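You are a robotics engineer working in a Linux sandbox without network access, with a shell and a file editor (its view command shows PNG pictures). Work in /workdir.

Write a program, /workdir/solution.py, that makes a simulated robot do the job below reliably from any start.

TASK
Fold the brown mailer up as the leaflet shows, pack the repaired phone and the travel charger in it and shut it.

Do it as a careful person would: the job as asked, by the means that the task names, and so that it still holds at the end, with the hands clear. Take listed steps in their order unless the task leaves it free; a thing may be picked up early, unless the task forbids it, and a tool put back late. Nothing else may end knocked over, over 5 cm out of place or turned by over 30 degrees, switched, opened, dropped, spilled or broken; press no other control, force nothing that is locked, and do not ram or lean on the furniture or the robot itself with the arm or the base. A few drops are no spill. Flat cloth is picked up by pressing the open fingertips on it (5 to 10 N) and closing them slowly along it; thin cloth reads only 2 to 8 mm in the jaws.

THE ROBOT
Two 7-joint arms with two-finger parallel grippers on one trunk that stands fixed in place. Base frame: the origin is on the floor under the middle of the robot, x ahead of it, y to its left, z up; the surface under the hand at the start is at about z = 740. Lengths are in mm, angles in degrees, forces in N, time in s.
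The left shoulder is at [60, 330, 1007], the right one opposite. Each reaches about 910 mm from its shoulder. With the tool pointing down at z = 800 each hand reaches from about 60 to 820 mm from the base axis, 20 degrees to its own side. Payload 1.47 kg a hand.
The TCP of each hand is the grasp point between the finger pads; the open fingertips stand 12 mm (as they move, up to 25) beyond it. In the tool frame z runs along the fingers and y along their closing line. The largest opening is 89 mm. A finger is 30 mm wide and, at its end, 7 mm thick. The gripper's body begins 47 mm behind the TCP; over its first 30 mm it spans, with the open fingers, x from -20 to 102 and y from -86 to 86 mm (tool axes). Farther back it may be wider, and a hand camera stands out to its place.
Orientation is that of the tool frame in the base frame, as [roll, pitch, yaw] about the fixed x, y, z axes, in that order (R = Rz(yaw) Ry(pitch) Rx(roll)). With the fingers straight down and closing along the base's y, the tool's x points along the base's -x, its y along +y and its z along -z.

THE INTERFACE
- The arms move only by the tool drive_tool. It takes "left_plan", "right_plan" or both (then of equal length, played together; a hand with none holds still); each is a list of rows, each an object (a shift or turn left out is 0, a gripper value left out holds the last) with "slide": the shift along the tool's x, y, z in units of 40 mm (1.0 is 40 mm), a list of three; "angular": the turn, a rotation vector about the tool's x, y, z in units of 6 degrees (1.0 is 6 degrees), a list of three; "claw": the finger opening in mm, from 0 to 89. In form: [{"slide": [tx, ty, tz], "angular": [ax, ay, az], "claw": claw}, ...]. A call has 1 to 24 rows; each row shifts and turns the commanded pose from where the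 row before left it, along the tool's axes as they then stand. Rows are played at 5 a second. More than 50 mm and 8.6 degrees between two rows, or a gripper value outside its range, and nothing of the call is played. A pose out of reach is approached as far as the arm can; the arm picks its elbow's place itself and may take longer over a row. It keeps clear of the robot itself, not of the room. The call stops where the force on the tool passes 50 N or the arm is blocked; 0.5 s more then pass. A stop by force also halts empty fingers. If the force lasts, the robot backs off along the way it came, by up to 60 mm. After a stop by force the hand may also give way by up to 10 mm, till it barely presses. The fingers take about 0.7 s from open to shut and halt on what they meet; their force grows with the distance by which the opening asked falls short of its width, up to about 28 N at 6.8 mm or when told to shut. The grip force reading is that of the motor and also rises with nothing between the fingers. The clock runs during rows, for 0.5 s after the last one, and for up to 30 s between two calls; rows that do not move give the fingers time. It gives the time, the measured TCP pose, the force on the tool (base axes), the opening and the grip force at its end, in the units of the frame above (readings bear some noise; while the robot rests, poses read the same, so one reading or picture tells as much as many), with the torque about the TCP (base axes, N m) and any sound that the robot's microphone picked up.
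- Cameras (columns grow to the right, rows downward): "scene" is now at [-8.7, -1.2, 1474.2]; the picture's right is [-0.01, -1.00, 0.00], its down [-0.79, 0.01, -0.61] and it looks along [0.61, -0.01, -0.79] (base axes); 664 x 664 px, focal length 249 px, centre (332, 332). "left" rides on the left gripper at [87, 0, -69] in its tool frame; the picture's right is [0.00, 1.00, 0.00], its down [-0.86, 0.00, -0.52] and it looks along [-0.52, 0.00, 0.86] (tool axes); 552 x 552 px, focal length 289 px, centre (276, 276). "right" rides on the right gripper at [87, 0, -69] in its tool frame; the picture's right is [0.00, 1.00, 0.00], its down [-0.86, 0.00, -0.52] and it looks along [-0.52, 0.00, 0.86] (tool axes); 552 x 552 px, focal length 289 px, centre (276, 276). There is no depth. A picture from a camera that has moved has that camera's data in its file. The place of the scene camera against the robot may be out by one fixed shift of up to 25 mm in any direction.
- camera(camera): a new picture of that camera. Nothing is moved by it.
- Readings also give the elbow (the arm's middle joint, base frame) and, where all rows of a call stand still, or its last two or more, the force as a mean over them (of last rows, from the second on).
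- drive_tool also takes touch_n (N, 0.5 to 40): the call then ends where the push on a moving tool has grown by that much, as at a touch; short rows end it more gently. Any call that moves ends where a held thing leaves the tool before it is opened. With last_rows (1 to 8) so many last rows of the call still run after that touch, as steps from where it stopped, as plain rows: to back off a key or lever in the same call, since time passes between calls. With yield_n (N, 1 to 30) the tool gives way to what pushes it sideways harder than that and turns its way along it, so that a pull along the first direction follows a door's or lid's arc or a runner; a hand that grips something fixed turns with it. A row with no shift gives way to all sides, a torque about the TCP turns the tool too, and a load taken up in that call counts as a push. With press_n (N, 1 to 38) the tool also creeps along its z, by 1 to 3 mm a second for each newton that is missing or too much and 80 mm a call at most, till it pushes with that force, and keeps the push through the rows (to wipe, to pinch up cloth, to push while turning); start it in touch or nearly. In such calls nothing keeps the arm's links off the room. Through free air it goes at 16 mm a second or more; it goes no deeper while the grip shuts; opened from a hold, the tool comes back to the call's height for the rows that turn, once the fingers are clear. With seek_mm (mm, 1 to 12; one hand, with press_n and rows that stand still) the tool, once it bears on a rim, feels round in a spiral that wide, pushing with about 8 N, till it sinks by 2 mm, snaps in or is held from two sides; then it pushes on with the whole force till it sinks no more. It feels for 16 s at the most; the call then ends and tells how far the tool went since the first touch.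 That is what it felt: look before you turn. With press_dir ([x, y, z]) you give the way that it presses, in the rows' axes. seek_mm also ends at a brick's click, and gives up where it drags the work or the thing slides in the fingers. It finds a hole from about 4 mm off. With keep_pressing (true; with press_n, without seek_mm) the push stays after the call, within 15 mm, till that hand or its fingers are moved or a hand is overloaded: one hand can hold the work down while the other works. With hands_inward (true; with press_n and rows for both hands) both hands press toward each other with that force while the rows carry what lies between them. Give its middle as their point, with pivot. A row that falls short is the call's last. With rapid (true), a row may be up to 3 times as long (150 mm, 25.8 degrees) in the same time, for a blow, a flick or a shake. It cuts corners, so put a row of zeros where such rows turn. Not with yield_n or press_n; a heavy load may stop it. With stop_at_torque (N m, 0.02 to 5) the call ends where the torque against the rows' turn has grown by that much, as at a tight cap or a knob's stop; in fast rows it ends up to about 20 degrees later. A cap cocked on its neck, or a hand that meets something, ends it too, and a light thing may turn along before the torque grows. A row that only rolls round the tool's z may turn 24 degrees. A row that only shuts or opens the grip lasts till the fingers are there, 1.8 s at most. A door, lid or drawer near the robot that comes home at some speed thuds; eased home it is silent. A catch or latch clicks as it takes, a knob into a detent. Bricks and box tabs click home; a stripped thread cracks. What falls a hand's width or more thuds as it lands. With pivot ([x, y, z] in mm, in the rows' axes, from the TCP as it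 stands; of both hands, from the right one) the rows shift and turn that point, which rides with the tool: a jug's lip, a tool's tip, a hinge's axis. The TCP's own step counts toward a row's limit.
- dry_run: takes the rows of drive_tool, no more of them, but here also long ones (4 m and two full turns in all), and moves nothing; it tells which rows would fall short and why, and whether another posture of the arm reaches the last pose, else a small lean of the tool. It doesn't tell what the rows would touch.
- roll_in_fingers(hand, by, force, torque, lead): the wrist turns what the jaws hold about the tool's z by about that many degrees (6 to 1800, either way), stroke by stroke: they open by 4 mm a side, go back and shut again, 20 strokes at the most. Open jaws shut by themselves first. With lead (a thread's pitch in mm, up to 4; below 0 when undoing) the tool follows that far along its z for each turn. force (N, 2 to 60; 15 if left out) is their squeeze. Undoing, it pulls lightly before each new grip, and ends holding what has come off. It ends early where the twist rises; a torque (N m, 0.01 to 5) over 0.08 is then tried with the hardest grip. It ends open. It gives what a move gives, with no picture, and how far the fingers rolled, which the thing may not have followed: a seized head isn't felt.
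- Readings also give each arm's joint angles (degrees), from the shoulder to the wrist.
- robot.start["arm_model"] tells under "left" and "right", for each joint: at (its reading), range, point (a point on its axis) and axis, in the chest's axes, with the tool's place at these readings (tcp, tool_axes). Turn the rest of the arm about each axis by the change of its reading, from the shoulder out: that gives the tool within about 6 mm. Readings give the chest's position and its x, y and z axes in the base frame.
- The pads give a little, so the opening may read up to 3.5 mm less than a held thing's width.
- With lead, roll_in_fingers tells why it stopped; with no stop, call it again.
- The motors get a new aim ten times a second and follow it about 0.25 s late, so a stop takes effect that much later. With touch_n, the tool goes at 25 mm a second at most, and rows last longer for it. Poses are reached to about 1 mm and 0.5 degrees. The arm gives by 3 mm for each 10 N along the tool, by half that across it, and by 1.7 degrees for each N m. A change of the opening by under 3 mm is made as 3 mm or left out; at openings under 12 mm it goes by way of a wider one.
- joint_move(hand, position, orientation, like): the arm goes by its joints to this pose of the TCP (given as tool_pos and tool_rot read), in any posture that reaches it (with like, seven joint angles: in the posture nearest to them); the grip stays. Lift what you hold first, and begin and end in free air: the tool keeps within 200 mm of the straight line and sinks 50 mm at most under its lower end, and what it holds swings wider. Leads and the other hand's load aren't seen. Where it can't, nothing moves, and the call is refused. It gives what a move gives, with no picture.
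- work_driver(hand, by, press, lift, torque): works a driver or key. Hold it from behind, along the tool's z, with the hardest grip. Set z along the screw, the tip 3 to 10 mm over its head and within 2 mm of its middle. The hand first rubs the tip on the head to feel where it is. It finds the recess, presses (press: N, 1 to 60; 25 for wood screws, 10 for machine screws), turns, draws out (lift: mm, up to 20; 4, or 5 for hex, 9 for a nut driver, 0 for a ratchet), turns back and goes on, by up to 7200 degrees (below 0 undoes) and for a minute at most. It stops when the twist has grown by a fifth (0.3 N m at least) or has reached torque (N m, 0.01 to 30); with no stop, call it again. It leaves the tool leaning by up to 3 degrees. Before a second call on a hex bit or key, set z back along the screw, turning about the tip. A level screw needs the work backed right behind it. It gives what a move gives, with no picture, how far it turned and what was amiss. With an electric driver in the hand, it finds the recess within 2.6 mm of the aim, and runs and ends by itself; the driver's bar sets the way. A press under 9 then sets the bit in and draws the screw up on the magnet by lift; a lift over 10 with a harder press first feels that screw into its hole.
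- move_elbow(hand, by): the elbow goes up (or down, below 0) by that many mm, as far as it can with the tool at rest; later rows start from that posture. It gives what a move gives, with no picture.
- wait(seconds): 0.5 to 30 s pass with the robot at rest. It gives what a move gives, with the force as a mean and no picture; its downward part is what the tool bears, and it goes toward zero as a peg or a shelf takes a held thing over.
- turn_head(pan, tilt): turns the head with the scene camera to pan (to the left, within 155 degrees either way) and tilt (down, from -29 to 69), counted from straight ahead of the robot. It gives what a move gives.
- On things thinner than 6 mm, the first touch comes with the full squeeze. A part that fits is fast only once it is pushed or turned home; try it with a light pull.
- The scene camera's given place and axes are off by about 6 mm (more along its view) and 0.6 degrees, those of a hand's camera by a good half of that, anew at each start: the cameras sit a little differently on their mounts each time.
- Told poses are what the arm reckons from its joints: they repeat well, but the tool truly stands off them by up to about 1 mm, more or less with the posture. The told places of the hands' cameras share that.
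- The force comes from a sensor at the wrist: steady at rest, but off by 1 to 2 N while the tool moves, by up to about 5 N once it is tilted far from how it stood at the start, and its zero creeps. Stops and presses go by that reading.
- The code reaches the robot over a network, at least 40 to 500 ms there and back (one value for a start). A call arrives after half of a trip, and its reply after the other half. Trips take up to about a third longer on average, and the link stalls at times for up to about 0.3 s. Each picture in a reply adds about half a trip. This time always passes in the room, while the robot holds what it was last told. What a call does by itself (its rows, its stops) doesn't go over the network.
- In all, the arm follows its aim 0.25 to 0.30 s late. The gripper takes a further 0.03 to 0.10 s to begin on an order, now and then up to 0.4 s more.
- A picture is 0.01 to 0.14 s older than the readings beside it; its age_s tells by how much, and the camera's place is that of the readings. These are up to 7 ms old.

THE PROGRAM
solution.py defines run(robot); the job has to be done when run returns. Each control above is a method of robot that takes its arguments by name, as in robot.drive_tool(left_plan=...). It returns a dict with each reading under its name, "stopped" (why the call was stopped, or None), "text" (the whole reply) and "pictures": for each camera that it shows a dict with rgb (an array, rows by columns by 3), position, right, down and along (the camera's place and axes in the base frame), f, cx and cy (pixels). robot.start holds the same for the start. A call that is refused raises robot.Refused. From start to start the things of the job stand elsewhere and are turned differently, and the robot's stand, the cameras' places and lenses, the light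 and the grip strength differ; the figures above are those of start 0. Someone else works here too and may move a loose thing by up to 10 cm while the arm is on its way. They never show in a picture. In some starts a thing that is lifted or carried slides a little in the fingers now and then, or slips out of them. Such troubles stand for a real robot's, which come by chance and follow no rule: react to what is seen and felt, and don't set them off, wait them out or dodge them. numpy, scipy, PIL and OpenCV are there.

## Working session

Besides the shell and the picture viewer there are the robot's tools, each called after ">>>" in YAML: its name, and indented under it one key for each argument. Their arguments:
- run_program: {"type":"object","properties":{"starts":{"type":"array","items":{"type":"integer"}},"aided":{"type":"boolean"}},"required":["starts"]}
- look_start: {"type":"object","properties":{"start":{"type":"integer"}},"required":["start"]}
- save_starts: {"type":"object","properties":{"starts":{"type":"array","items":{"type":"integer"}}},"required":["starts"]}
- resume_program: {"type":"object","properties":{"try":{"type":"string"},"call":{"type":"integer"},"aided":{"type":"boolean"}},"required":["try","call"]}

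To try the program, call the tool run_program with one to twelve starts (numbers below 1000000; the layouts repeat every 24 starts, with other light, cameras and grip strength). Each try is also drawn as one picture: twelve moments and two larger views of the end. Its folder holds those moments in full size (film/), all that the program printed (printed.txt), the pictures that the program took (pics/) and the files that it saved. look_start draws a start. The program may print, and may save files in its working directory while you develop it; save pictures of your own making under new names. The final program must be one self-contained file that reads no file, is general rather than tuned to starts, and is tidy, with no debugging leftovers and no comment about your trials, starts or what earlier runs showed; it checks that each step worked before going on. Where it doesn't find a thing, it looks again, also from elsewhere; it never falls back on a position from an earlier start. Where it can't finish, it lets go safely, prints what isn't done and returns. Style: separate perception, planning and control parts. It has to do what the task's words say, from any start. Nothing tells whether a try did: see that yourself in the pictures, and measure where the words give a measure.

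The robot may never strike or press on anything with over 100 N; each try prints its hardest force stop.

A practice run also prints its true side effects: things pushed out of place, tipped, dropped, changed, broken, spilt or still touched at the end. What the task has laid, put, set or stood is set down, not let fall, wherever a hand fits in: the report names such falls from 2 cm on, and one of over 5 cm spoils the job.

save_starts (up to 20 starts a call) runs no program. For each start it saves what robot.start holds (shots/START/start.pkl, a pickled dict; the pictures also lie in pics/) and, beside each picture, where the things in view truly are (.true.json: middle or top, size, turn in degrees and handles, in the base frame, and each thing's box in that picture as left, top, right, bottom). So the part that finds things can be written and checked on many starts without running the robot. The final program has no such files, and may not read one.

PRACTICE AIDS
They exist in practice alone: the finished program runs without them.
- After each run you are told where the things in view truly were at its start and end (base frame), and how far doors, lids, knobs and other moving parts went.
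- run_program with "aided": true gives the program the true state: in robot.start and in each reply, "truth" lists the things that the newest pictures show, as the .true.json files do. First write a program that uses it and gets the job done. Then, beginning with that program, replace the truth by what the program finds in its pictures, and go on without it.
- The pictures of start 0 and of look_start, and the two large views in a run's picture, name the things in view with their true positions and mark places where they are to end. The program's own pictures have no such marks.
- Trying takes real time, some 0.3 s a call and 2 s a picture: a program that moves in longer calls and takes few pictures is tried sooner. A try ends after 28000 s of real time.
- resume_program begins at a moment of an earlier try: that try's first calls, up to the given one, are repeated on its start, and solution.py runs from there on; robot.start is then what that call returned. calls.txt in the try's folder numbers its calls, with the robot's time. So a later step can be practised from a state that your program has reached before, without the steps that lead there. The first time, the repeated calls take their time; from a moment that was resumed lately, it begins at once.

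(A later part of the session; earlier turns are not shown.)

```bash
cd /workdir; cat src/p2_sight.py
```

```text
# ======================================================================== perception
# Things are found by fitting their edges to the pictures. Colours are logarithms of lightness and warmth.

FOLDS = [name for name, panel in PANELS.items() if panel.parent]

# Sample points on edges, each with the edge's direction and the outward normals of the two faces that meet there.
Edges = namedtuple('Edges', 'points directions faces sides')

# Points on an outline with their normals, and the step of colour between that gap inside and outside of it.
Template = namedtuple('Template', 'points normals gap step')


def sample(image, pixels):
    flat = pixels.reshape(-1, pixels.shape[-2], 2).astype(np.float32)
    values = cv2.remap(image, flat, None, cv2.INTER_LINEAR, borderMode=cv2.BORDER_REPLICATE)
    return values.reshape(*pixels.shape[:-1], -1)


def hand_spheres(tcp, axes, width, own):
    """Middles and radii of balls that cover a hand; its own camera sees the fingers only."""
    balls = [(x, sign * (width / 2 + 6 + bulge), z, 9 + bulge) for sign in (1, -1) for x in (-8, 8)
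             for z, bulge in ((finger_reach(width) - 5, 0), (0, 0), (-12, 2), (-26, 6))]
    if not own:
        balls += [(0, sign * width / 2, -50, 30) for sign in (1, -1)] + [(87, 0, -72, 27), (60, 0, -105, 24)]
        balls += [(0, 0, z, 48) for z in span(-85, -260, 25)]
    balls = np.array(balls)
    return np.c_[tcp + balls[:, :3] @ axes.T, balls[:, 3]]


class View:
    """A picture, with the place of its camera and those of the hands at that time."""

    def __init__(self, camera, picture, hands):
        self.camera = camera
        self.eye = np.array(picture['position'], float)
        self.axes = np.array([picture[axis] for axis in ('right', 'down', 'along')], float).T
        self.focal, self.centre = picture['f'], vec(picture['cx'], picture['cy']) - 0.5
        self.balls = np.vstack([hand_spheres(*hand, own=name == camera) for name, hand in hands.items()])
        colour = np.log(np.asarray(picture['rgb'], np.float32) + 12)
        self.image = np.dstack([colour.mean(-1), colour[..., 0] - colour[..., 2]])
        smooth = cv2.GaussianBlur(self.image, (0, 0), 0.6)
        self.slopes = np.dstack([cv2.Sobel(smooth, -1, 1, 0), cv2.Sobel(smooth, -1, 0, 1)]) / 8

    def corrected(self, error):
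        """The view with its camera shifted and turned, both in its own axes."""
        view = copy(self)
        view.eye = self.eye + self.axes @ error[:3]
        view.axes = self.axes @ Rotation.from_rotvec(np.radians(error[3:])).as_matrix()
        return view

    def project(self, points):
        local = (points - self.eye) @ self.axes
        return self.centre + self.focal * local[..., :2] / np.maximum(local[..., 2:], 1)

    def colours(self, points):
        return sample(self.image, self.project(points))

    def shows(self, points):
        """Which points lie in the picture and behind no hand."""
        pixels, rays = self.project(points), points - self.eye
        inside = (np.abs(pixels - self.centre) < self.centre * (0.97, 0.9)).all(-1)
        balls, length = self.balls[:, :3] - self.eye, np.linalg.norm(rays, axis=-1, keepdims=True)
        along = np.clip(rays / length @ balls.T, 0, length)
        miss = (balls ** 2).sum(-1) - 2 * along * (rays / length @ balls.T) + along ** 2
        return inside & (miss > self.balls[:, 3] ** 2).all(-1)

    def trace(self, edges):
        """For each edge point its pixel, the normal there, and how many pixels a millimetre of the edge spans."""
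        pixels = self.project(edges.points)
        step = self.project(edges.points + edges.directions) - pixels
        length = np.linalg.norm(step, axis=-1) + 1e-9
        return pixels, step[:, ::-1] * (1, -1) / length[:, None], length

    def contrast(self, pixels, normals, offsets):
        """How steeply the picture changes across edges, at offsets along their normals."""
        slopes = sample(self.slopes, pixels[:, None] + offsets[:, None] * normals[:, None])
        return np.linalg.norm(slopes[..., :2] * normals[:, None, :1] + slopes[..., 2:] * normals[:, None, 1:], axis=-1)


def edginess(contrast):
    return contrast ** 2 / (contrast ** 2 + 0.035 ** 2)


def rim_of(outline, spacing, trim=0):
    """Points along a convex outline, with their directions and outward normals."""
    corners = np.c_[outline, np.zeros(len(outline))]
    rim = []
    for a, b in zip(corners, np.roll(corners, -1, 0)):
        direction = unit(b - a)
        normal = np.cross(direction, UP)
        stops = span(trim, np.linalg.norm(b - a) - trim, spacing)
        rim += [(a + direction * stop, direction, normal * np.sign(normal @ (a - corners.mean(0))))
                for stop in (stops[1:] + stops[:-1]) / 2]
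    return np.array(rim).transpose(1, 0, 2)


def on_blank(points, margin=0):
    return np.any([within(points, panel.outline, margin) for panel in PANELS.values()], 0)


def panel_rim(name):
    """A panel's rim and, for each point of it, the number of the fold that runs there, or -1 at a cut edge."""
    points, directions, normals = rim_of(PANELS[name].outline, 5)
    folds = np.full(len(points), -1)
    for other, panel in PANELS.items():
        if name == panel.parent or other == PANELS[name].parent:
            folds[within(points + normals, panel.outline)] = FOLDS.index(other if name == panel.parent else name)
    return points, directions, normals, folds


RIMS = {name: panel_rim(name) for name in PANELS}


def placed_panels(state):
    frame = Frame(state[:3])
    return {name: (frame.axes @ axes, frame.point_out(origin))
            for name, (axes, origin) in panel_poses(dict(zip(FOLDS, state[3:]))).items()}


def mailer_edges(state):
    """Both edges of every cut and crease, for a state: the mailer's place and then its fold angles."""
    parts = []
    for name, (axes, origin) in placed_panels(state).items():
        points, directions, normals, folds = RIMS[name]
        mitre = np.tan(np.radians(np.clip(state[3 + folds], -90, 90)) / 2) * (folds >= 0)
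        for face in (UP, -UP):
            local = points + (face - face[2] * mitre[:, None] * normals) * CARD / 2
            parts.append((origin + local @ axes.T, directions @ axes.T, np.tile(axes @ face, (len(points), 1)),
                          normals @ axes.T * (folds < 0)[:, None]))
    return Edges(*map(np.vstack, zip(*parts)))


def hidden_by_mailer(state, eye, points):
    hidden = np.zeros(len(points), bool)
    for name, (axes, origin) in placed_panels(state).items():
        local, start = (points - origin) @ axes, (eye - origin) @ axes
        behind = np.flatnonzero(local[:, 2] * np.sign(start[2]) < -0.6 * CARD)
        crossing = start + (local[behind] - start) * (start[2] / (start[2] - local[behind, 2:]))
        hidden[behind] |= within(crossing, PANELS[name].outline, 0.7)
    return hidden


class MailerShape:
    """The mailer as something to fit; a flat crease shows no edge."""
    edges = staticmethod(mailer_edges)
    folds = np.concatenate([np.tile(rim[3], 2) for rim in RIMS.values()])

    def visible(self, state, edges, eye):
        to_eye = eye - edges.points
        facing = ((edges.faces * to_eye).sum(1) > 0) | ((edges.sides * to_eye).sum(1) > 0)
        sharp = (self.folds < 0) | (np.abs(state[3 + self.folds]) > 28)
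        return facing & sharp & ~hidden_by_mailer(state, eye, edges.points)


class BlockShape:
    """The silhouette of a thing that lies flat at a height; its state is its place."""

    def __init__(self, thing, floor, behind=None):
        half = np.array(thing.size) / 2
        self.rim = rim_of(rectangle(-half[0], half[0], -half[1], half[1]), 2, trim=7)
        self.heights, self.behind = (floor + 1.5, floor + thing.size[2] - 1.5), behind

    def edges(self, state):
        frame, (points, directions, normals) = Frame(state), self.rim
        parts = [(frame.point_out(points + UP * height), directions @ frame.axes.T,
                  np.tile(face, (len(points), 1)), normals @ frame.axes.T)
                 for height, face in zip(self.heights, (-UP, UP))]
        return Edges(*map(np.vstack, zip(*parts)))

    def visible(self, state, edges, eye):
        to_eye = eye - edges.points
        outline = ((edges.faces * to_eye).sum(1) > 0) != ((edges.sides * to_eye).sum(1) > 0)
        return outline if self.behind is None else outline & ~hidden_by_mailer(self.behind, eye, edges.points)


def seen_edges(view, shape, state):
    edges = shape.edges(state)
    chosen = np.flatnonzero(shape.visible(state, edges, view.eye))
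    chosen = chosen[view.shows(edges.points[chosen])]
    return chosen, Edges(*(part[chosen] for part in edges))


def support(views, shape, state, slack=0.0):
    """How much edge the pictures show where the shape has its edges, and how much of these is in view."""
    found = total = 0
    for view in views:
        _, edges = seen_edges(view, shape, state)
        if len(edges.points):
            pixels, normals, length = view.trace(edges)
            found += length @ edginess(view.contrast(pixels, normals, span(-slack, slack, 1)).max(1))
            total += length.sum()
    return found, total


def merit(views, shape, state, slack=0.0):
    found, total = support(views, shape, state, slack)
    return found - 0.4 * total


def fit(views, shape, state, spread, errors=None, scales=(3, 2, 2, 1.4, 1.4, 1, 1, 1)):
    """Draws a shape's edges onto the nearest ones in the pictures, as far as the spread of its state allows.

    With errors (camera: spread), the corrections of those cameras are fitted too and follow the state.
    """
    errors, count = errors or {}, len(state)
    start = np.r_[state, np.zeros(6 * len(errors))]
    values, spread = start.copy(), np.concatenate([spread, *errors.values()])

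    def corrected(view, values):
        if view.camera not in errors:
            return view
        return view.corrected(values[count + 6 * list(errors).index(view.camera):][:6])

    for scale in scales:
        nudged = values + 0.01 * np.eye(len(values))
        points = [shape.edges(other[:count]).points for other in nudged[:count]]
        points += [shape.edges(values[:count]).points] * (len(values) - count)
        matrix, gradient = np.diag(spread ** -2.0), (start - values) / spread ** 2
        for view in views:
            chosen, edges = seen_edges(corrected(view, values), shape, values[:count])
            if not len(chosen):
                continue
            pixels, normals, length = corrected(view, values).trace(edges)
            slopes = np.array([((corrected(view, other).project(moved[chosen]) - pixels) * normals).sum(1) / 0.01
                               for other, moved in zip(nudged, points)])
            offsets = span(-3 * scale, 3 * scale, 0.34)
            contrast = view.contrast(pixels, normals, offsets)
            peak = (contrast[:, 1:-1] > contrast[:, :-2]) & (contrast[:, 1:-1] >= contrast[:, 2:])
            pull = peak * edginess(contrast[:, 1:-1]) * np.exp(-0.5 * (offsets[1:-1] / scale) ** 2)
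            weight = np.minimum(length, 1) * pull.sum(1) / (pull.sum(1) + 0.25) / (3 * scale) ** 2
            matrix += (slopes * weight) @ slopes.T
            gradient += slopes @ (weight * (pull @ offsets[1:-1]) / (pull.sum(1) + 1e-9))
        values = values + 1.3 * np.linalg.solve(matrix, gradient)
    return values


def slide(views, shape, state, reach, turn):
    """The best place for a rigid shape within a reach and a turn of its present one."""
    offsets = np.stack(np.meshgrid(*[span(-reach, reach, 2 + reach / 60)] * 2, [0]), -1).reshape(-1, 1, 3)
    origin, best = vec(*state[:2], 0), (-np.inf, state)
    seen = [seen_edges(view, shape, state)[1] for view in views]
    for yaw in span(-turn, turn, 1.5 + turn / 30):
        scores = 0
        for view, edges in zip(views, seen):
            spin = rot('z', yaw).T
            edges = edges._replace(points=origin + (edges.points - origin) @ spin, directions=edges.directions @ spin)
            _, normals, length = view.trace(edges)
            slopes = sample(view.slopes, view.project(edges.points + offsets))
            across = slopes[..., :2] * normals[:, :1] + slopes[..., 2:] * normals[:, 1:]
            scores = scores + edginess(np.linalg.norm(across, axis=-1)) @ length
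        if scores.max() > best[0]:
            best = scores.max(), np.r_[state[:3] + offsets[scores.argmax(), 0] + (0, 0, yaw), state[3:]]
    return best[1]


def swing(views, state, name):
    """The state with one fold at the angle that fits best."""
    options = np.tile(state, (90, 1))
    options[:, 3 + FOLDS.index(name)] = np.linspace(*((-65, 98) if name == 'lid' else (-4, 125)), 90)
    return max(options, key=lambda option: merit(views, MailerShape(), option, slack=1))


def spot(view, template, height, region, step, yaws):
    """Where in a region an outline at that height best shows its step of colour: (score up to 1, place)."""
    pad = int(np.linalg.norm(template.points, axis=1).max() / step) + 2
    xs, ys = (np.arange(low - pad * step, high + pad * step, step) for low, high in region)
    grid = np.stack(np.broadcast_arrays(xs[:, None], ys, BENCH + height), -1)
    shown = view.shows(grid[::2, ::2]).repeat(2, 0).repeat(2, 1)[:len(xs), :len(ys)]
    steps = []
    for angle in np.arange(0, 360, 15):
        across = heading(angle) * template.gap
        change = (view.colours(grid - across) - view.colours(grid + across)) / template.step
        steps.append(np.tanh(1.5 * cv2.GaussianBlur(change, (0, 0), 2.5 / step).min(-1)) * shown)
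    best = -1, None
    for yaw in yaws:
        points, normals = template.points @ rot('z', yaw).T, template.normals @ rot('z', yaw).T
        kinds = np.round(np.degrees(np.arctan2(normals[:, 1], normals[:, 0])) / 15).astype(int) % len(steps)
        scores = sum(steps[kind][i:i + len(xs) - 2 * pad, j:j + len(ys) - 2 * pad]
                     for kind, (i, j) in zip(kinds, pad + np.round(points[:, :2] / step).astype(int))) / len(points)
        i, j = np.unravel_index(scores.argmax(), scores.shape)
        if scores[i, j] > best[0]:
            best = scores[i, j], vec(xs[i + pad], ys[j + pad], yaw)
    return best


def blank_template():
    points, _, normals = np.concatenate([rim_of(panel.outline, 12) for panel in PANELS.values()], 1)
    outer = ~on_blank(points + 7 * normals)
    return Template(points[outer] - MIDDLE, normals[outer], 6, vec(-0.16, 0.12))


def block_template(thing):
    half = np.array(thing.size) / 2
    points, _, normals = rim_of(rectangle(-half[0], half[0], -half[1], half[1]), 7, trim=4)
    return Template(points + 3 * normals, normals, *{PHONE: (7, vec(-1, -0.1)), CHARGER: (9, vec(0.06, -0.22))}[thing])


def bench_edge(view):
    """How far ahead the bench begins: its top is bright against the dark below it."""
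    xs, ys = np.arange(190, 420, 2.0), np.arange(-400, 450, 5.0)
    lightness = view.colours(np.stack(np.broadcast_arrays(xs[:, None], ys, BENCH), -1))[..., 0]
    return xs[2 + np.clip(lightness[4:] - lightness[:-4], -0.8, 0.8).mean(1).argmax()]


WORK_AREA = (250, 820), (-480, 520)
CAMERA_SPREAD = {'scene': vec(15, 15, 15, 0.6, 0.6, 0.6), 'left': vec(3, 3, 4, 0.4, 0.4, 0.4),
                 'right': vec(3, 3, 4, 0.4, 0.4, 0.4)}
FLAT = np.zeros(len(FOLDS))
RIGID = np.r_[10, 10, 4, FLAT + 0.01]
SAG = np.r_[10, 10, 4, [{'front': 8, 'back': 8, 'lid': 6}.get(name, 3) for name in FOLDS]]


def state_of(mailer):
    return np.r_[mailer.place, [mailer.folds.get(name, 0) for name in FOLDS]]


def mailer_of(state):
    return Mailer(state[:3], dict(zip(FOLDS, state[3:])))


def clarity(views, shape, state):
    """The part of a shape's edges that the pictures bear out."""
    found, total = support(views, shape, state)
    return found / (total + 10)


class Sight:
    """Finds things in views, with what has been learnt about the errors of the cameras."""

    def __init__(self):
        self.errors = {camera: np.zeros(6) for camera in CAMERA_SPREAD}

    def corrected(self, view):
        return view.corrected(self.errors[view.camera])

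    def find_blank(self, view):
        view = self.corrected(view)
        score, place = spot(view, blank_template(), CARD, WORK_AREA, 4, np.arange(-180, 180, 2.5))
        if score < 0.25:
            raise Trouble('the flat mailer is not to be seen')
        return mailer_of(fit([view], MailerShape(), np.r_[place_around(place[:2], place[2]), FLAT], RIGID))

    def calibrate(self, views, blank):
        """Learns the cameras' errors from views of the flat blank, and gives the blank's true place."""
        shape, close = MailerShape(), [view for view in views if view.camera != 'scene']
        state = slide([self.corrected(close[0])], shape, state_of(blank), 45, 3)
        errors = dict(self.errors)
        for view in views:
            if view.camera == 'scene':
                errors['scene'] = errors['scene'] + np.r_[np.r_[state[:2] - blank.place[:2], 0] @ view.axes, 0, 0, 0]
        views = [view.corrected(errors[view.camera]) for view in views]
        spreads = {view.camera: CAMERA_SPREAD[view.camera] for view in views}
        values = fit(views, shape, state, RIGID, spreads, scales=(5, 4, 3, 3, 2, 2, 2, 1.4, 1.4, 1.4, 1, 1, 1, 1))
        state, changes = values[:len(state)], dict(zip(spreads, values[len(state):].reshape(-1, 6)))
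        if min(clarity([view.corrected(changes[view.camera])], shape, state) for view in views) < 0.3:
            raise Trouble('the views of the flat mailer do not agree')
        self.errors = {camera: errors[camera] + changes.get(camera, 0) for camera in errors}
        return mailer_of(state)

    def follow_mailer(self, view, mailer, expected):
        """The mailer near its last state. The expected folds may lie at any angle, and likely at that one."""
        views, shape = [self.corrected(view)], MailerShape()
        guesses = [mailer._replace(folds={**mailer.folds, **expected})] + [mailer] * bool(expected)
        for reach, turn in ((16, 4), (70, 26)):
            states = []
            for guess in guesses:
                state = fit(views, shape, slide(views, shape, state_of(guess), reach, turn), SAG)
                states.append(state)
                for name in expected:
                    state = swing(views, state, name)
                states.append(fit(views, shape, state, SAG))
            state = max(states, key=lambda state: merit(views, shape, state))
            if clarity(views, shape, state) > 0.45:
                return mailer_of(state)
        raise Trouble('the mailer is not to be seen as it was expected')

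    def find_thing(self, view, thing, near=None, reach=130, floor=0, behind=None):
        """The place of a thing that lies at a height, anywhere or near a place, perhaps behind the mailer."""
        view = self.corrected(view)
        region = WORK_AREA if near is None else near[:2, None] + (-reach, reach)
        score, place = spot(view, block_template(thing), floor + thing.size[2] - 4, region, 3, np.arange(0, 180, 9))
        shape = BlockShape(thing, floor, behind and state_of(behind))
        place = slide([view], shape, place, 8, 90 if thing is CHARGER else 9)
        place = fit([view], shape, place, vec(5, 5, 5))
        self.debug = score, clarity([view], shape, place)
        if score < 0.45:
            raise Trouble(f'the {thing.name} is not to be seen')
        return place if near is None else vec(*place[:2], near[2] + wrap(place[2] - near[2], 180))
```

```bash
cd /workdir; cat src/p3_plan.py src/p4_control.py
```

```text
# ======================================================================== planning
# Plans for the mailer are for the right hand, in the mailer's frame; the left hand takes them mirrored.

class Aim(namedtuple('Aim', 'point axes width pad', defaults=(0, 0))):
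    """A pose of the hand, given by its fingertips: their middle (pad 0) or the edge of one pad (1 or -1)."""

    def moved(self, x=0, y=0, z=0):
        return self._replace(point=self.point + vec(x, y, z))

    def drawn_back(self, distance):
        return self._replace(point=self.point - self.axes[:, 2] * distance)

    def opened(self, width):
        """The same pose of the TCP with another opening."""
        shift = fingertip(width, self.pad) - fingertip(self.width, self.pad)
        return self._replace(point=self.point + self.axes @ shift, width=width)

    def turned(self, turn, pivot):
        return self._replace(point=pivot + turn @ (self.point - pivot), axes=turn @ self.axes)

    def aside(self, y=-10, z=160):
        """The same attitude at the place beside the mailer where the arm is free to change its posture."""
        return self._replace(point=vec(260, y, z))


def fingertip(width, pad):
    return vec(0, pad * width / 2, finger_reach(width))


def tool(toward, lean, camera):
    """Axes of a hand that leans from upright toward an azimuth, with its camera on the given side."""
    z = -rot(heading(toward + 90), lean) @ UP
    camera = vec(*camera)
    x = unit(camera - z * (camera @ z))
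    return np.stack([x, np.cross(z, x), z], 1)


OUTWARD, INWARD, FORWARD, REARWARD = (1, 0, 0), (-1, 0, 0), (0, -1, 0), (0, 1, 0)


def arc(hinge, radius, angle, outward):
    return vec(*hinge) + radius * (np.cos(np.radians(angle)) * vec(*outward) + np.sin(np.radians(angle)) * UP)


def against(folds, name, spot, axes, gap=0):
    """The aim at which the shut fingers just touch a panel's outer face, near a spot of the flat blank."""
    panel_axes, origin = panel_poses(folds)[name]
    point = origin + panel_axes @ vec(*spot, 0)
    fingers = (point + SHUT_FINGERS @ axes.T - origin) @ panel_axes
    depth = fingers[within(fingers, PANELS[name].outline), 2].max()
    return Aim(point - panel_axes[:, 2] * (depth + CARD / 2 + gap), axes)


WALLS_UP = {'front': 84, 'back': 84}
TRAY = {'front': 89, 'back': 89}
REST = Aim(vec(390, -90, 220), tool(0, 0, REARWARD), WIDE)
LOOK_LOW = Aim(vec(120, -40, 190), tool(0, 15, FORWARD), WIDE)
LOOK_HIGH = Aim(vec(130, -10, 270), tool(0, 15, FORWARD), WIDE)
CALIBRATION = [Aim(vec(110, -50, 210), tool(0, 15, FORWARD), WIDE),
               Aim(vec(40, 20, 200), tool(0, 0, OUTWARD), WIDE),
               Aim(vec(60, 110, 200), tool(0, 10, heading(60)), WIDE)]
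HOLD_BACK = Aim(vec(20, 90, CARD), tool(90, 24, REARWARD), WIDE)
HOLD_FRONT_OF_BASE = Aim(vec(20, -22, CARD), tool(-90, 15, FORWARD), WIDE)
HOLD_BACK_OF_BASE = Aim(vec(50, 12, CARD), tool(0, 0, FORWARD), WIDE)
HOLD_FLAP = Aim(vec(195, 0, CARD), tool(0, 20, OUTWARD), WIDE)
HOLD_BASE = Aim(vec(40, -3, CARD), tool(0, 20, OUTWARD))
HOLD_RIM = Aim(vec(94.5, -5, 70), tool(0, 85, FORWARD))
PINCH_FRONT = Aim(vec(40, -56.5, 28), tool(0, 15, OUTWARD))
PINCH_SIDE = Aim(vec(95, -10, 25), tool(0, 0, FORWARD))


def front_edge(x):
    """One open finger just outside the flat front wall's edge."""
    return Aim(vec(x, -117, 0), tool(-90, 6, OUTWARD), 50, 1)


def under_lid(angle):
    """Raising the back wall from under the far end of the lid."""
    return Aim(arc((63, 56.5, CARD / 2), 188, angle, REARWARD),
               tool(4, ramp(angle, (5, 140), (60, 45)), (0, ramp(angle, (5, 50), (-0.3, 0)), 1)))


def on_front(angle):
    axes = rot('x', ramp(angle, (35, 70, 110), (12, 10, 0))) @ tool(0, 5, heading(8))
    return against({'front': angle}, 'front', (66, -105), axes)


def on_ear(wall, angle, gap=0):
    if wall == 'back':
        axes = tool(ramp(angle, (30, 130), (0, -20)), ramp(angle, (60, 140), (48, 35)),
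                    (ramp(angle, (30, 130), (0.15, -0.15)), -1, 0))
    else:
        axes = tool(0, 30, (0.15, -1, 0))
    name = f'right {wall} ear'
    return against({**WALLS_UP, name: angle}, name, (133, 82 if wall == 'back' else -82), axes, gap)


def on_lid_corner(back, lid, x=70):
    """Holding the lid's lower corner from the side, for these angles of the back wall and the lid."""
    return Aim(arc((x, 56.5, CARD / 2), 82, back, REARWARD), rot('x', back + lid - 90) @ tool(0, 86, UP))


def under_flap(angle):
    axes = tool(0, ramp(angle, (20, 90), (48, 28)), FORWARD) @ rot('z', ramp(angle, (30, 80), (25, 0)))
    spot = ramp(angle, (25, 90), (208, 202)), ramp(angle, (15, 80), (-30, -10))
    return against({'right outer': angle, 'right top': ramp(angle, (20, 90), (4, 10))}, 'right inner', spot, axes)


def rolling():
    """The inner finger takes the flap over and down into the tray, while the outer one backs the wall."""
    return [Aim(vec(x, -10, z), tool(0, lean, FORWARD), width, 1) for x, z, lean, width in (
        (88, 98, 26, 0), (76, 91, 24, 20), (66, 80, 22, 42), (62, 71, 20, 48), (61, 63, 18, 48), (60, 52, 10, 47),
        (60, 40, 3, 46), (61, 30, 0, 44))]


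def squeezing():
    """The fingers close on the rolled wall, down by its tabs."""
    return [Aim(vec(x, -10, z), tool(0, 0, FORWARD), width, 1) for x, z, width in (
        (66, 20, 36), (72, 12, 29), (77, 10, 24), (81, 10, 20), (85, 11, 16), (89, 12, 12), (91.5, 13, 8))]


def on_wing(angle, gap=0):
    lid = ramp(angle, (0, 15, 70, 110, 150), (3, 9, 5, 1, -3))
    axes = tool(ramp(angle, (0, 150), (10, -10)), 70, FORWARD)
    return against({**TRAY, 'lid': lid, 'right wing': angle}, 'right wing', (128, 178), axes, gap)


LID_CREASE = vec(0, 57, 62.2)
LID_LENGTH = 109.8


def on_tuck(lid, tuck):
    """Holding the tuck flap by its faces; both angles are from upright, toward the front."""
    crease = LID_CREASE + rot('x', lid) @ UP * LID_LENGTH
    return Aim(crease + rot('x', tuck) @ vec(10, 0, 24), rot('x', tuck) @ tool(0, 12, INWARD))


def shutting(lid):
    """The rear finger brings the lid down, while the front one bends the tuck flap in behind the front wall."""
    along = ramp(lid, (-45, 0, 32, 42, 54), (92, 88, 95, 95, 74))
    lean = ramp(lid, (-45, 0, 32, 42, 54, 70, 90), (-15, -8, -4, 0, 12, 24, 20))
    axes = rot('x', lean) @ tool(0, 0, INWARD)
    end = LID_CREASE + rot('x', lid) @ vec(10, CARD / 2, LID_LENGTH)
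    down = axes[:, 2] if lid < lean else -rot('x', lid) @ UP
    return Aim(end + down * (LID_LENGTH - along), axes, ramp(lid, (33, 42, 71, 77), (WIDE, 38, 38, 66)), 1)


# Plans for moving things about are in the base frame, with heights counted from the bench.

STATION = vec(450, 0, -90)
TURNING_SPOT = vec(25, 110)
MIDDLE = vec(0, 45, 0)
DRAG_SPOTS = (((190, 0), (-190, 0)), ((0, 205), (0, -88)), ((135, 0), (-190, 0)), ((190, 0), (-135, 0)))


def station_behind(edge):
    """Where the mailer is folded: between the arms, with room for a finger between it and the bench's edge."""
    return vec(np.clip(edge + 155, STATION[0], STATION[0] + 24), *STATION[1:])


def middle_of(place):
    return Frame(place).point_out(MIDDLE)[:2]


def place_around(middle, yaw):
    return vec(*(middle - (rot('z', yaw) @ MIDDLE)[:2]), yaw)


def between(place, goal, part):
    return place_around(middle_of(place) + (middle_of(goal) - middle_of(place)) * part,
                        place[2] + (goal[2] - place[2]) * part)


def next_place(place, station):
    """Where the blank goes next on its way to the station; a large turn is made where there is room for it."""
    turn = wrap(station[2] - place[2])
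    spot, near = (station[:2] + TURNING_SPOT, 60) if abs(turn) > 30 else (middle_of(station), 150)
    return place_around(spot, place[2] + turn * (np.linalg.norm(middle_of(place) - spot) < near))


def dragging(place, goal, spot):
    """A fingertip presses on a spot of the blank and goes further than it, since the card lags behind."""
    return [Aim(Frame(between(place, goal, part)).point_out(vec(*spot, CARD - BENCH)), tool(0, 0, (1, 0, 0)))
            for part in np.linspace(-0.14, 1.14, 17)]


def drag_ways(place, station):
    """The aims of each hand for the next stroke: one hand slides the blank, and it takes both to turn it."""
    goal = next_place(place, station)
    if goal[2] == place[2]:
        return {'left' if place[1] > 0 else 'right': dragging(place, goal, (0, 0))}
    for turn in range(66, 0, -6):
        end = place_around(middle_of(goal), place[2] + np.clip(goal[2] - place[2], -turn, turn))
        for pair in DRAG_SPOTS:
            for right, left in permutations([dragging(place, end, spot) for spot in pair]):
                if all(b.point[1] - a.point[1] > 160 and min(a.point[0], b.point[0]) > station[0] - 135
                       for a, b in zip(right, left)):
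                    return {'right': right, 'left': left}
    return {'right': dragging(place, place + vec(60, 0, 0), (0, 0))}


def route_cover(place, station):
    """Points that the blank passes over on its way to the station."""
    rim = np.vstack([np.linspace(a, b, 4) for panel in PANELS.values()
                     for a, b in zip(panel.outline, np.roll(panel.outline, -1, 0))])
    rim, places = np.c_[rim, np.zeros(len(rim))], [place]
    for _ in range(3):
        places += [between(places[-1], next_place(places[-1], station), part) for part in np.linspace(0, 1, 16)]
    return np.vstack([Frame(place).point_out(rim)[:, :2] for place in places])


def distance_to(thing, place, points):
    """How far the nearest of the points lies from a thing's outline."""
    offsets = np.abs((points - place[:2]) @ rot('z', place[2])[:2, :2]) - np.array(thing.size[:2]) / 2
    return np.linalg.norm(np.maximum(offsets, 0), axis=-1).min()


def outline_of(thing, place):
    half = np.array(thing.size[:2]) / 2
    grid = np.stack(np.meshgrid(span(-half[0], half[0], 8), span(-half[1], half[1], 8)), -1).reshape(-1, 2)
    return place[:2] + grid @ rot('z', place[2])[:2, :2].T


def parking_spots(thing, place, taken, arm):
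    """Places for a thing that lie clear of the taken points and in easy reach, the nearest first."""
    spots = [vec(x, y, yaw) for x in span(340, 700, 20) for y in span(-440, 440, 20) for yaw in (place[2], 90)]
    spots = [spot for spot in spots if 330 < np.linalg.norm(spot[:2] - arm.shoulder[:2]) < 620
             and spot[1] * arm.outward > 0 and distance_to(thing, spot, taken) > 42]
    return sorted(spots, key=lambda spot: np.linalg.norm(spot[:2] - place[:2]) + abs(spot[1])
                  + 0.5 * abs(wrap(spot[2] - place[2], 180)))


def grasps(thing, place, height, packing):
    """Ways to take a thing from above with the fingertips at a height, the upright ones first."""
    for lean in (0,) if packing else (0, 18, -18, 32, -32):
        for across in (thing.held_across,) if packing or thing.size[1] > WIDE - 20 else (0, 1):
            for camera in place[2] + 90 * across + vec(90, 270):
                point = vec(*place[:2], height + 15 * abs(np.sin(np.radians(lean))))
                yield Aim(point, tool(camera, lean, heading(camera)), thing.size[across])


def carried(aim, place, goal):
    """The aim that goes with a held thing from one place to another."""
    return aim.turned(rot('z', goal[2] - place[2]), vec(*place[:2], 0)).moved(*(goal[:2] - place[:2]))
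# ======================================================================== control

GIVE = 0.55  # mm that the arm gives for each newton
SWINGS, CARRY_SWINGS = (0, 20, 40, 55, 70), (0, 30, 55)  # how far the elbow may swing outward


class Slipped(Trouble):
    """What the hand carried has left it."""


class Link:
    """The line to the robot, with its latest readings."""

    def __init__(self, robot):
        self.robot, self.readings, self.clicks = robot, robot.start, 0

    def call(self, name, **arguments):
        try:
            reply = getattr(self.robot, name)(**arguments)
        except self.robot.Refused as refusal:
            raise Trouble(f'{name} was refused: {refusal}') from None
        if 'left_tool_pos' in reply:
            self.readings = reply
        self.clicks += sum(line.count('click') for line in reply['text'].splitlines() if 'heard' in line)
        return reply

    def wait(self, seconds):
        self.call('wait', seconds=seconds)

    def picture(self, camera):
        return self.call('camera', camera=camera)['pictures'][camera]


class Hand:
    """One hand. Aims, shifts and forces are in its present frame."""

    def __init__(self, link, name):
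        self.link, self.name = link, name
        self.frame = self.home = Frame(STATION, flipped=name == 'left')
        self.arm = Arm(link.robot.start, name)
        self.width, self.zero, self.command = self.opening(), np.zeros(3), self.pose()
        self.hold, self.pinching = None, False

    @contextmanager
    def working_in(self, frame):
        before, self.frame = self.frame, frame
        try:
            yield
        finally:
            self.frame = before

    def reading(self, name):
        return np.array(self.link.readings[f'{self.name}_{name}'])

    def pose(self):
        return self.reading('tool_pos'), Rotation.from_euler('xyz', self.reading('tool_rot'), degrees=True).as_matrix()

    def opening(self):
        return float(self.reading('grip_width'))

    def force(self):
        """The force that the work puts on the tool."""
        return (self.reading('contact_force') - self.zero) @ self.frame.axes

    def place(self, pad=0, commanded=False):
        """Where the hand is, or is told to be, as an aim."""
        tcp, axes = self.frame.pose_in(*(self.command if commanded else self.pose()))
        width = self.width if commanded else self.opening()
        return Aim(tcp + axes @ fingertip(width, pad), axes, width, pad)

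    def settle(self):
        """In free air: takes the present pose as the commanded one and the present force as none."""
        self.command, self.zero = self.pose(), self.reading('contact_force')

    def resync(self, loaded=True):
        """Works out the commanded pose after a call that ended by itself."""
        (tcp, axes), load = self.pose(), self.reading('contact_force') - self.zero
        self.command = tcp - (GIVE * load if loaded and np.linalg.norm(load) > 2.5 else 0), axes

    def target(self, aim):
        return self.frame.pose_out(aim.point - aim.axes @ fingertip(aim.width, aim.pad), aim.axes)

    def row(self, tcp, axes, width):
        """The row that leads toward a pose; the commanded pose follows it."""
        here, now = self.command
        slide, turn = (tcp - here) @ now, turn_between(now, axes)
        slide *= min(1, 49 / (np.linalg.norm(slide) + 1e-9))
        turn *= min(1, (23 if np.abs(turn[:2]).max() < 1e-3 else 8.5) / (np.linalg.norm(turn) + 1e-9))
        row = {'slide': (slide / 40).tolist(), 'angular': (turn / 6).tolist()}
        if width != self.width:
            row['claw'] = self.width = float(width)
        self.command = here + now @ slide, now @ Rotation.from_rotvec(np.radians(turn)).as_matrix()
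        return row

    def go(self, aims, step=40, turn=8, touch=None, carrying=False):
        """Moves through the aims, in rows of at most step and turn. True if a touch ended the move."""
        stops, (here, now) = [], self.command
        for aim in aims:
            tcp, axes = self.target(aim)
            spin = turn_between(now, axes)
            count = int(np.ceil(max(np.linalg.norm(tcp - here) / step, np.linalg.norm(spin) / turn, 1)))
            stops += [(here + (tcp - here) * part, now @ Rotation.from_rotvec(np.radians(spin * part)).as_matrix(),
                       aim.width) for part in np.arange(1, count + 1) / count]
            here, now = tcp, axes
        for _ in range(40):
            if not stops:
                return False
            plan = {f'{self.name}_plan': [self.row(*stop) for stop in stops[:24]]}
            reply = self.link.call('drive_tool', **plan, **({'touch_n': touch} if touch else {}))
            stopped = reply['stopped']
            if stopped and 'left the tool' in stopped:
                self.resync(loaded=False)
                if carrying:
                    raise Slipped('the load slipped from the fingers')
                stops = stops[max(0, int(re.search(r'row (\d+)|$', stopped).group(1) or 1) - 1):]
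            elif stopped or 'out of reach' in reply['text']:
                self.resync(loaded='now the measured' not in (stopped or ''))
                if touch and stopped and 'as was asked' in stopped:
                    return True
                short = re.search(r'.*out of reach.*|$', reply['text']).group()
                raise Trouble(f'the {self.name} hand was stopped: {stopped or short}')
            else:
                stops = stops[24:]
        raise Trouble(f'the {self.name} hand does not get on')

    def shift(self, offset, **how):
        aim = self.place(commanded=True)
        return self.go([aim.moved(*offset)], **how)

    def grip(self, width):
        """Sets the opening with the TCP at rest, and gives the opening reached."""
        self.link.call('drive_tool', **{f'{self.name}_plan': [{'claw': float(width)}]})
        self.width = width
        return self.opening()

    def push(self, force, rounds=3, tolerance=2):
        """Shifts the hand till it pushes with this force."""
        for _ in range(rounds):
            missing = vec(*force) + self.force()
            if np.abs(missing).max() < tolerance:
                break
            self.shift(missing * 0.5, step=6)

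    def ease(self):
        self.push((0, 0, 0))
        self.resync()

    def keep_pressing(self, force):
        down = -self.command[1][2]
        self.link.call('drive_tool', **{f'{self.name}_plan': [{}] * 2}, press_n=force, keep_pressing=True,
                       press_dir=down.tolist())
        self.resync()

    def enter(self, aims, swings=SWINGS):
        """Goes by the joints to the first aim, in a posture that suits all of them."""
        poses = [self.target(aim) for aim in aims]
        if aims[0].width != self.width:
            self.grip(aims[0].width)
        tcp, axes = poses[0]
        for _, joints in self.arm.postures(poses, swings):
            try:
                reply = self.link.call('joint_move', hand=self.name, position=tcp.tolist(), like=joints.tolist(),
                                       orientation=Rotation.from_matrix(axes).as_euler('xyz', degrees=True).tolist())
            except Trouble:
                continue
            self.settle()
            if not reply['stopped']:
                return
        raise Trouble(f'the {self.name} arm does not get into a posture for its next move')

    def touch_down(self, aim, by=(), above=10, below=9):
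        """Comes down on an aim, by way of others, till it touches, and gives the height at which it did."""
        self.go([*by, aim.moved(z=above)])
        self.settle()
        if not self.go([aim.moved(z=-below)], step=4, touch=2):
            raise Trouble(f'the {self.name} hand felt nothing where it came down')
        return self.place(aim.pad).point[2]

    def press(self, aim, force):
        """Holds the work down at an aim, and keeps doing so while the other hand works."""
        above = aim._replace(point=vec(*aim.point[:2], 110))
        self.enter([aim.aside(), above, aim])
        self.touch_down(aim, by=[above])
        self.push(force, rounds=4)
        self.keep_pressing(-force[2])
        self.hold = aim

    def pinch(self, aim, width, later=(), swings=SWINGS, aside=(-10, 160)):
        """Takes card by its faces, coming along the fingers with that opening."""
        around = aim.opened(width)
        self.enter([around.aside(*aside), around.drawn_back(100), around, *later], swings)
        self.go([around.drawn_back(100), around.drawn_back(45)])
        self.settle()
        self.hold, self.pinching = aim, True
        if self.go([around], touch=6):
            raise Trouble(f'the {self.name} fingers met the edge of the card')
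        self.grip(15)
        if self.grip(0) < 0.6:
            raise Trouble(f'the {self.name} fingers found no card')

    def withdraw(self):
        """Eases off, lets go, and leaves along the fingers for the place beside the mailer."""
        if self.hold:
            self.ease()
            if self.pinching:
                self.grip(min(WIDE, round(self.opening()) + 26))
            else:
                self.shift((0, 0, 6))
        self.hold, self.pinching = None, False
        with self.working_in(self.home):
            aim = self.place(commanded=True)
            if aim.point[0] < 235 or aim.point[2] < 140:
                back = aim.drawn_back(80) if aim.point[2] < 140 else aim
                above = back.moved(z=max(0, 150 - back.point[2]))
                out = above.moved(x=max(0, 260 - back.point[0]))
                self.go([back, above, out, out.moved(y=np.clip(back.point[1], -50, 20) - back.point[1])])

    def rest(self):
        """Goes out of the head camera's view of the bench."""
        with self.working_in(self.home):
            if np.linalg.norm(self.place().point - REST.point) > 25:
                self.enter([REST.opened(self.width)], swings=(30, 55))


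def drag_along(link, ways, force):
    """The hands press down at the first of their aims, in the base frame, and go through the others in step."""
    plans = {}
    for hand, aims in ways.items():
        with hand.working_in(WORLD):
            hand.enter([aims[0].moved(z=100)] + aims[::4], CARRY_SWINGS)
            hand.touch_down(aims[0])
            hand.command = hand.target(aims[0])
            plans[f'{hand.name}_plan'] = [hand.row(*hand.target(aim), aim.width) for aim in aims[:1] * 5 + aims]
    link.call('drive_tool', **plans, press_n=force, touch_n=force + 18)
    for hand in ways:
        hand.resync()
        hand.shift((0, 0, 160))
```

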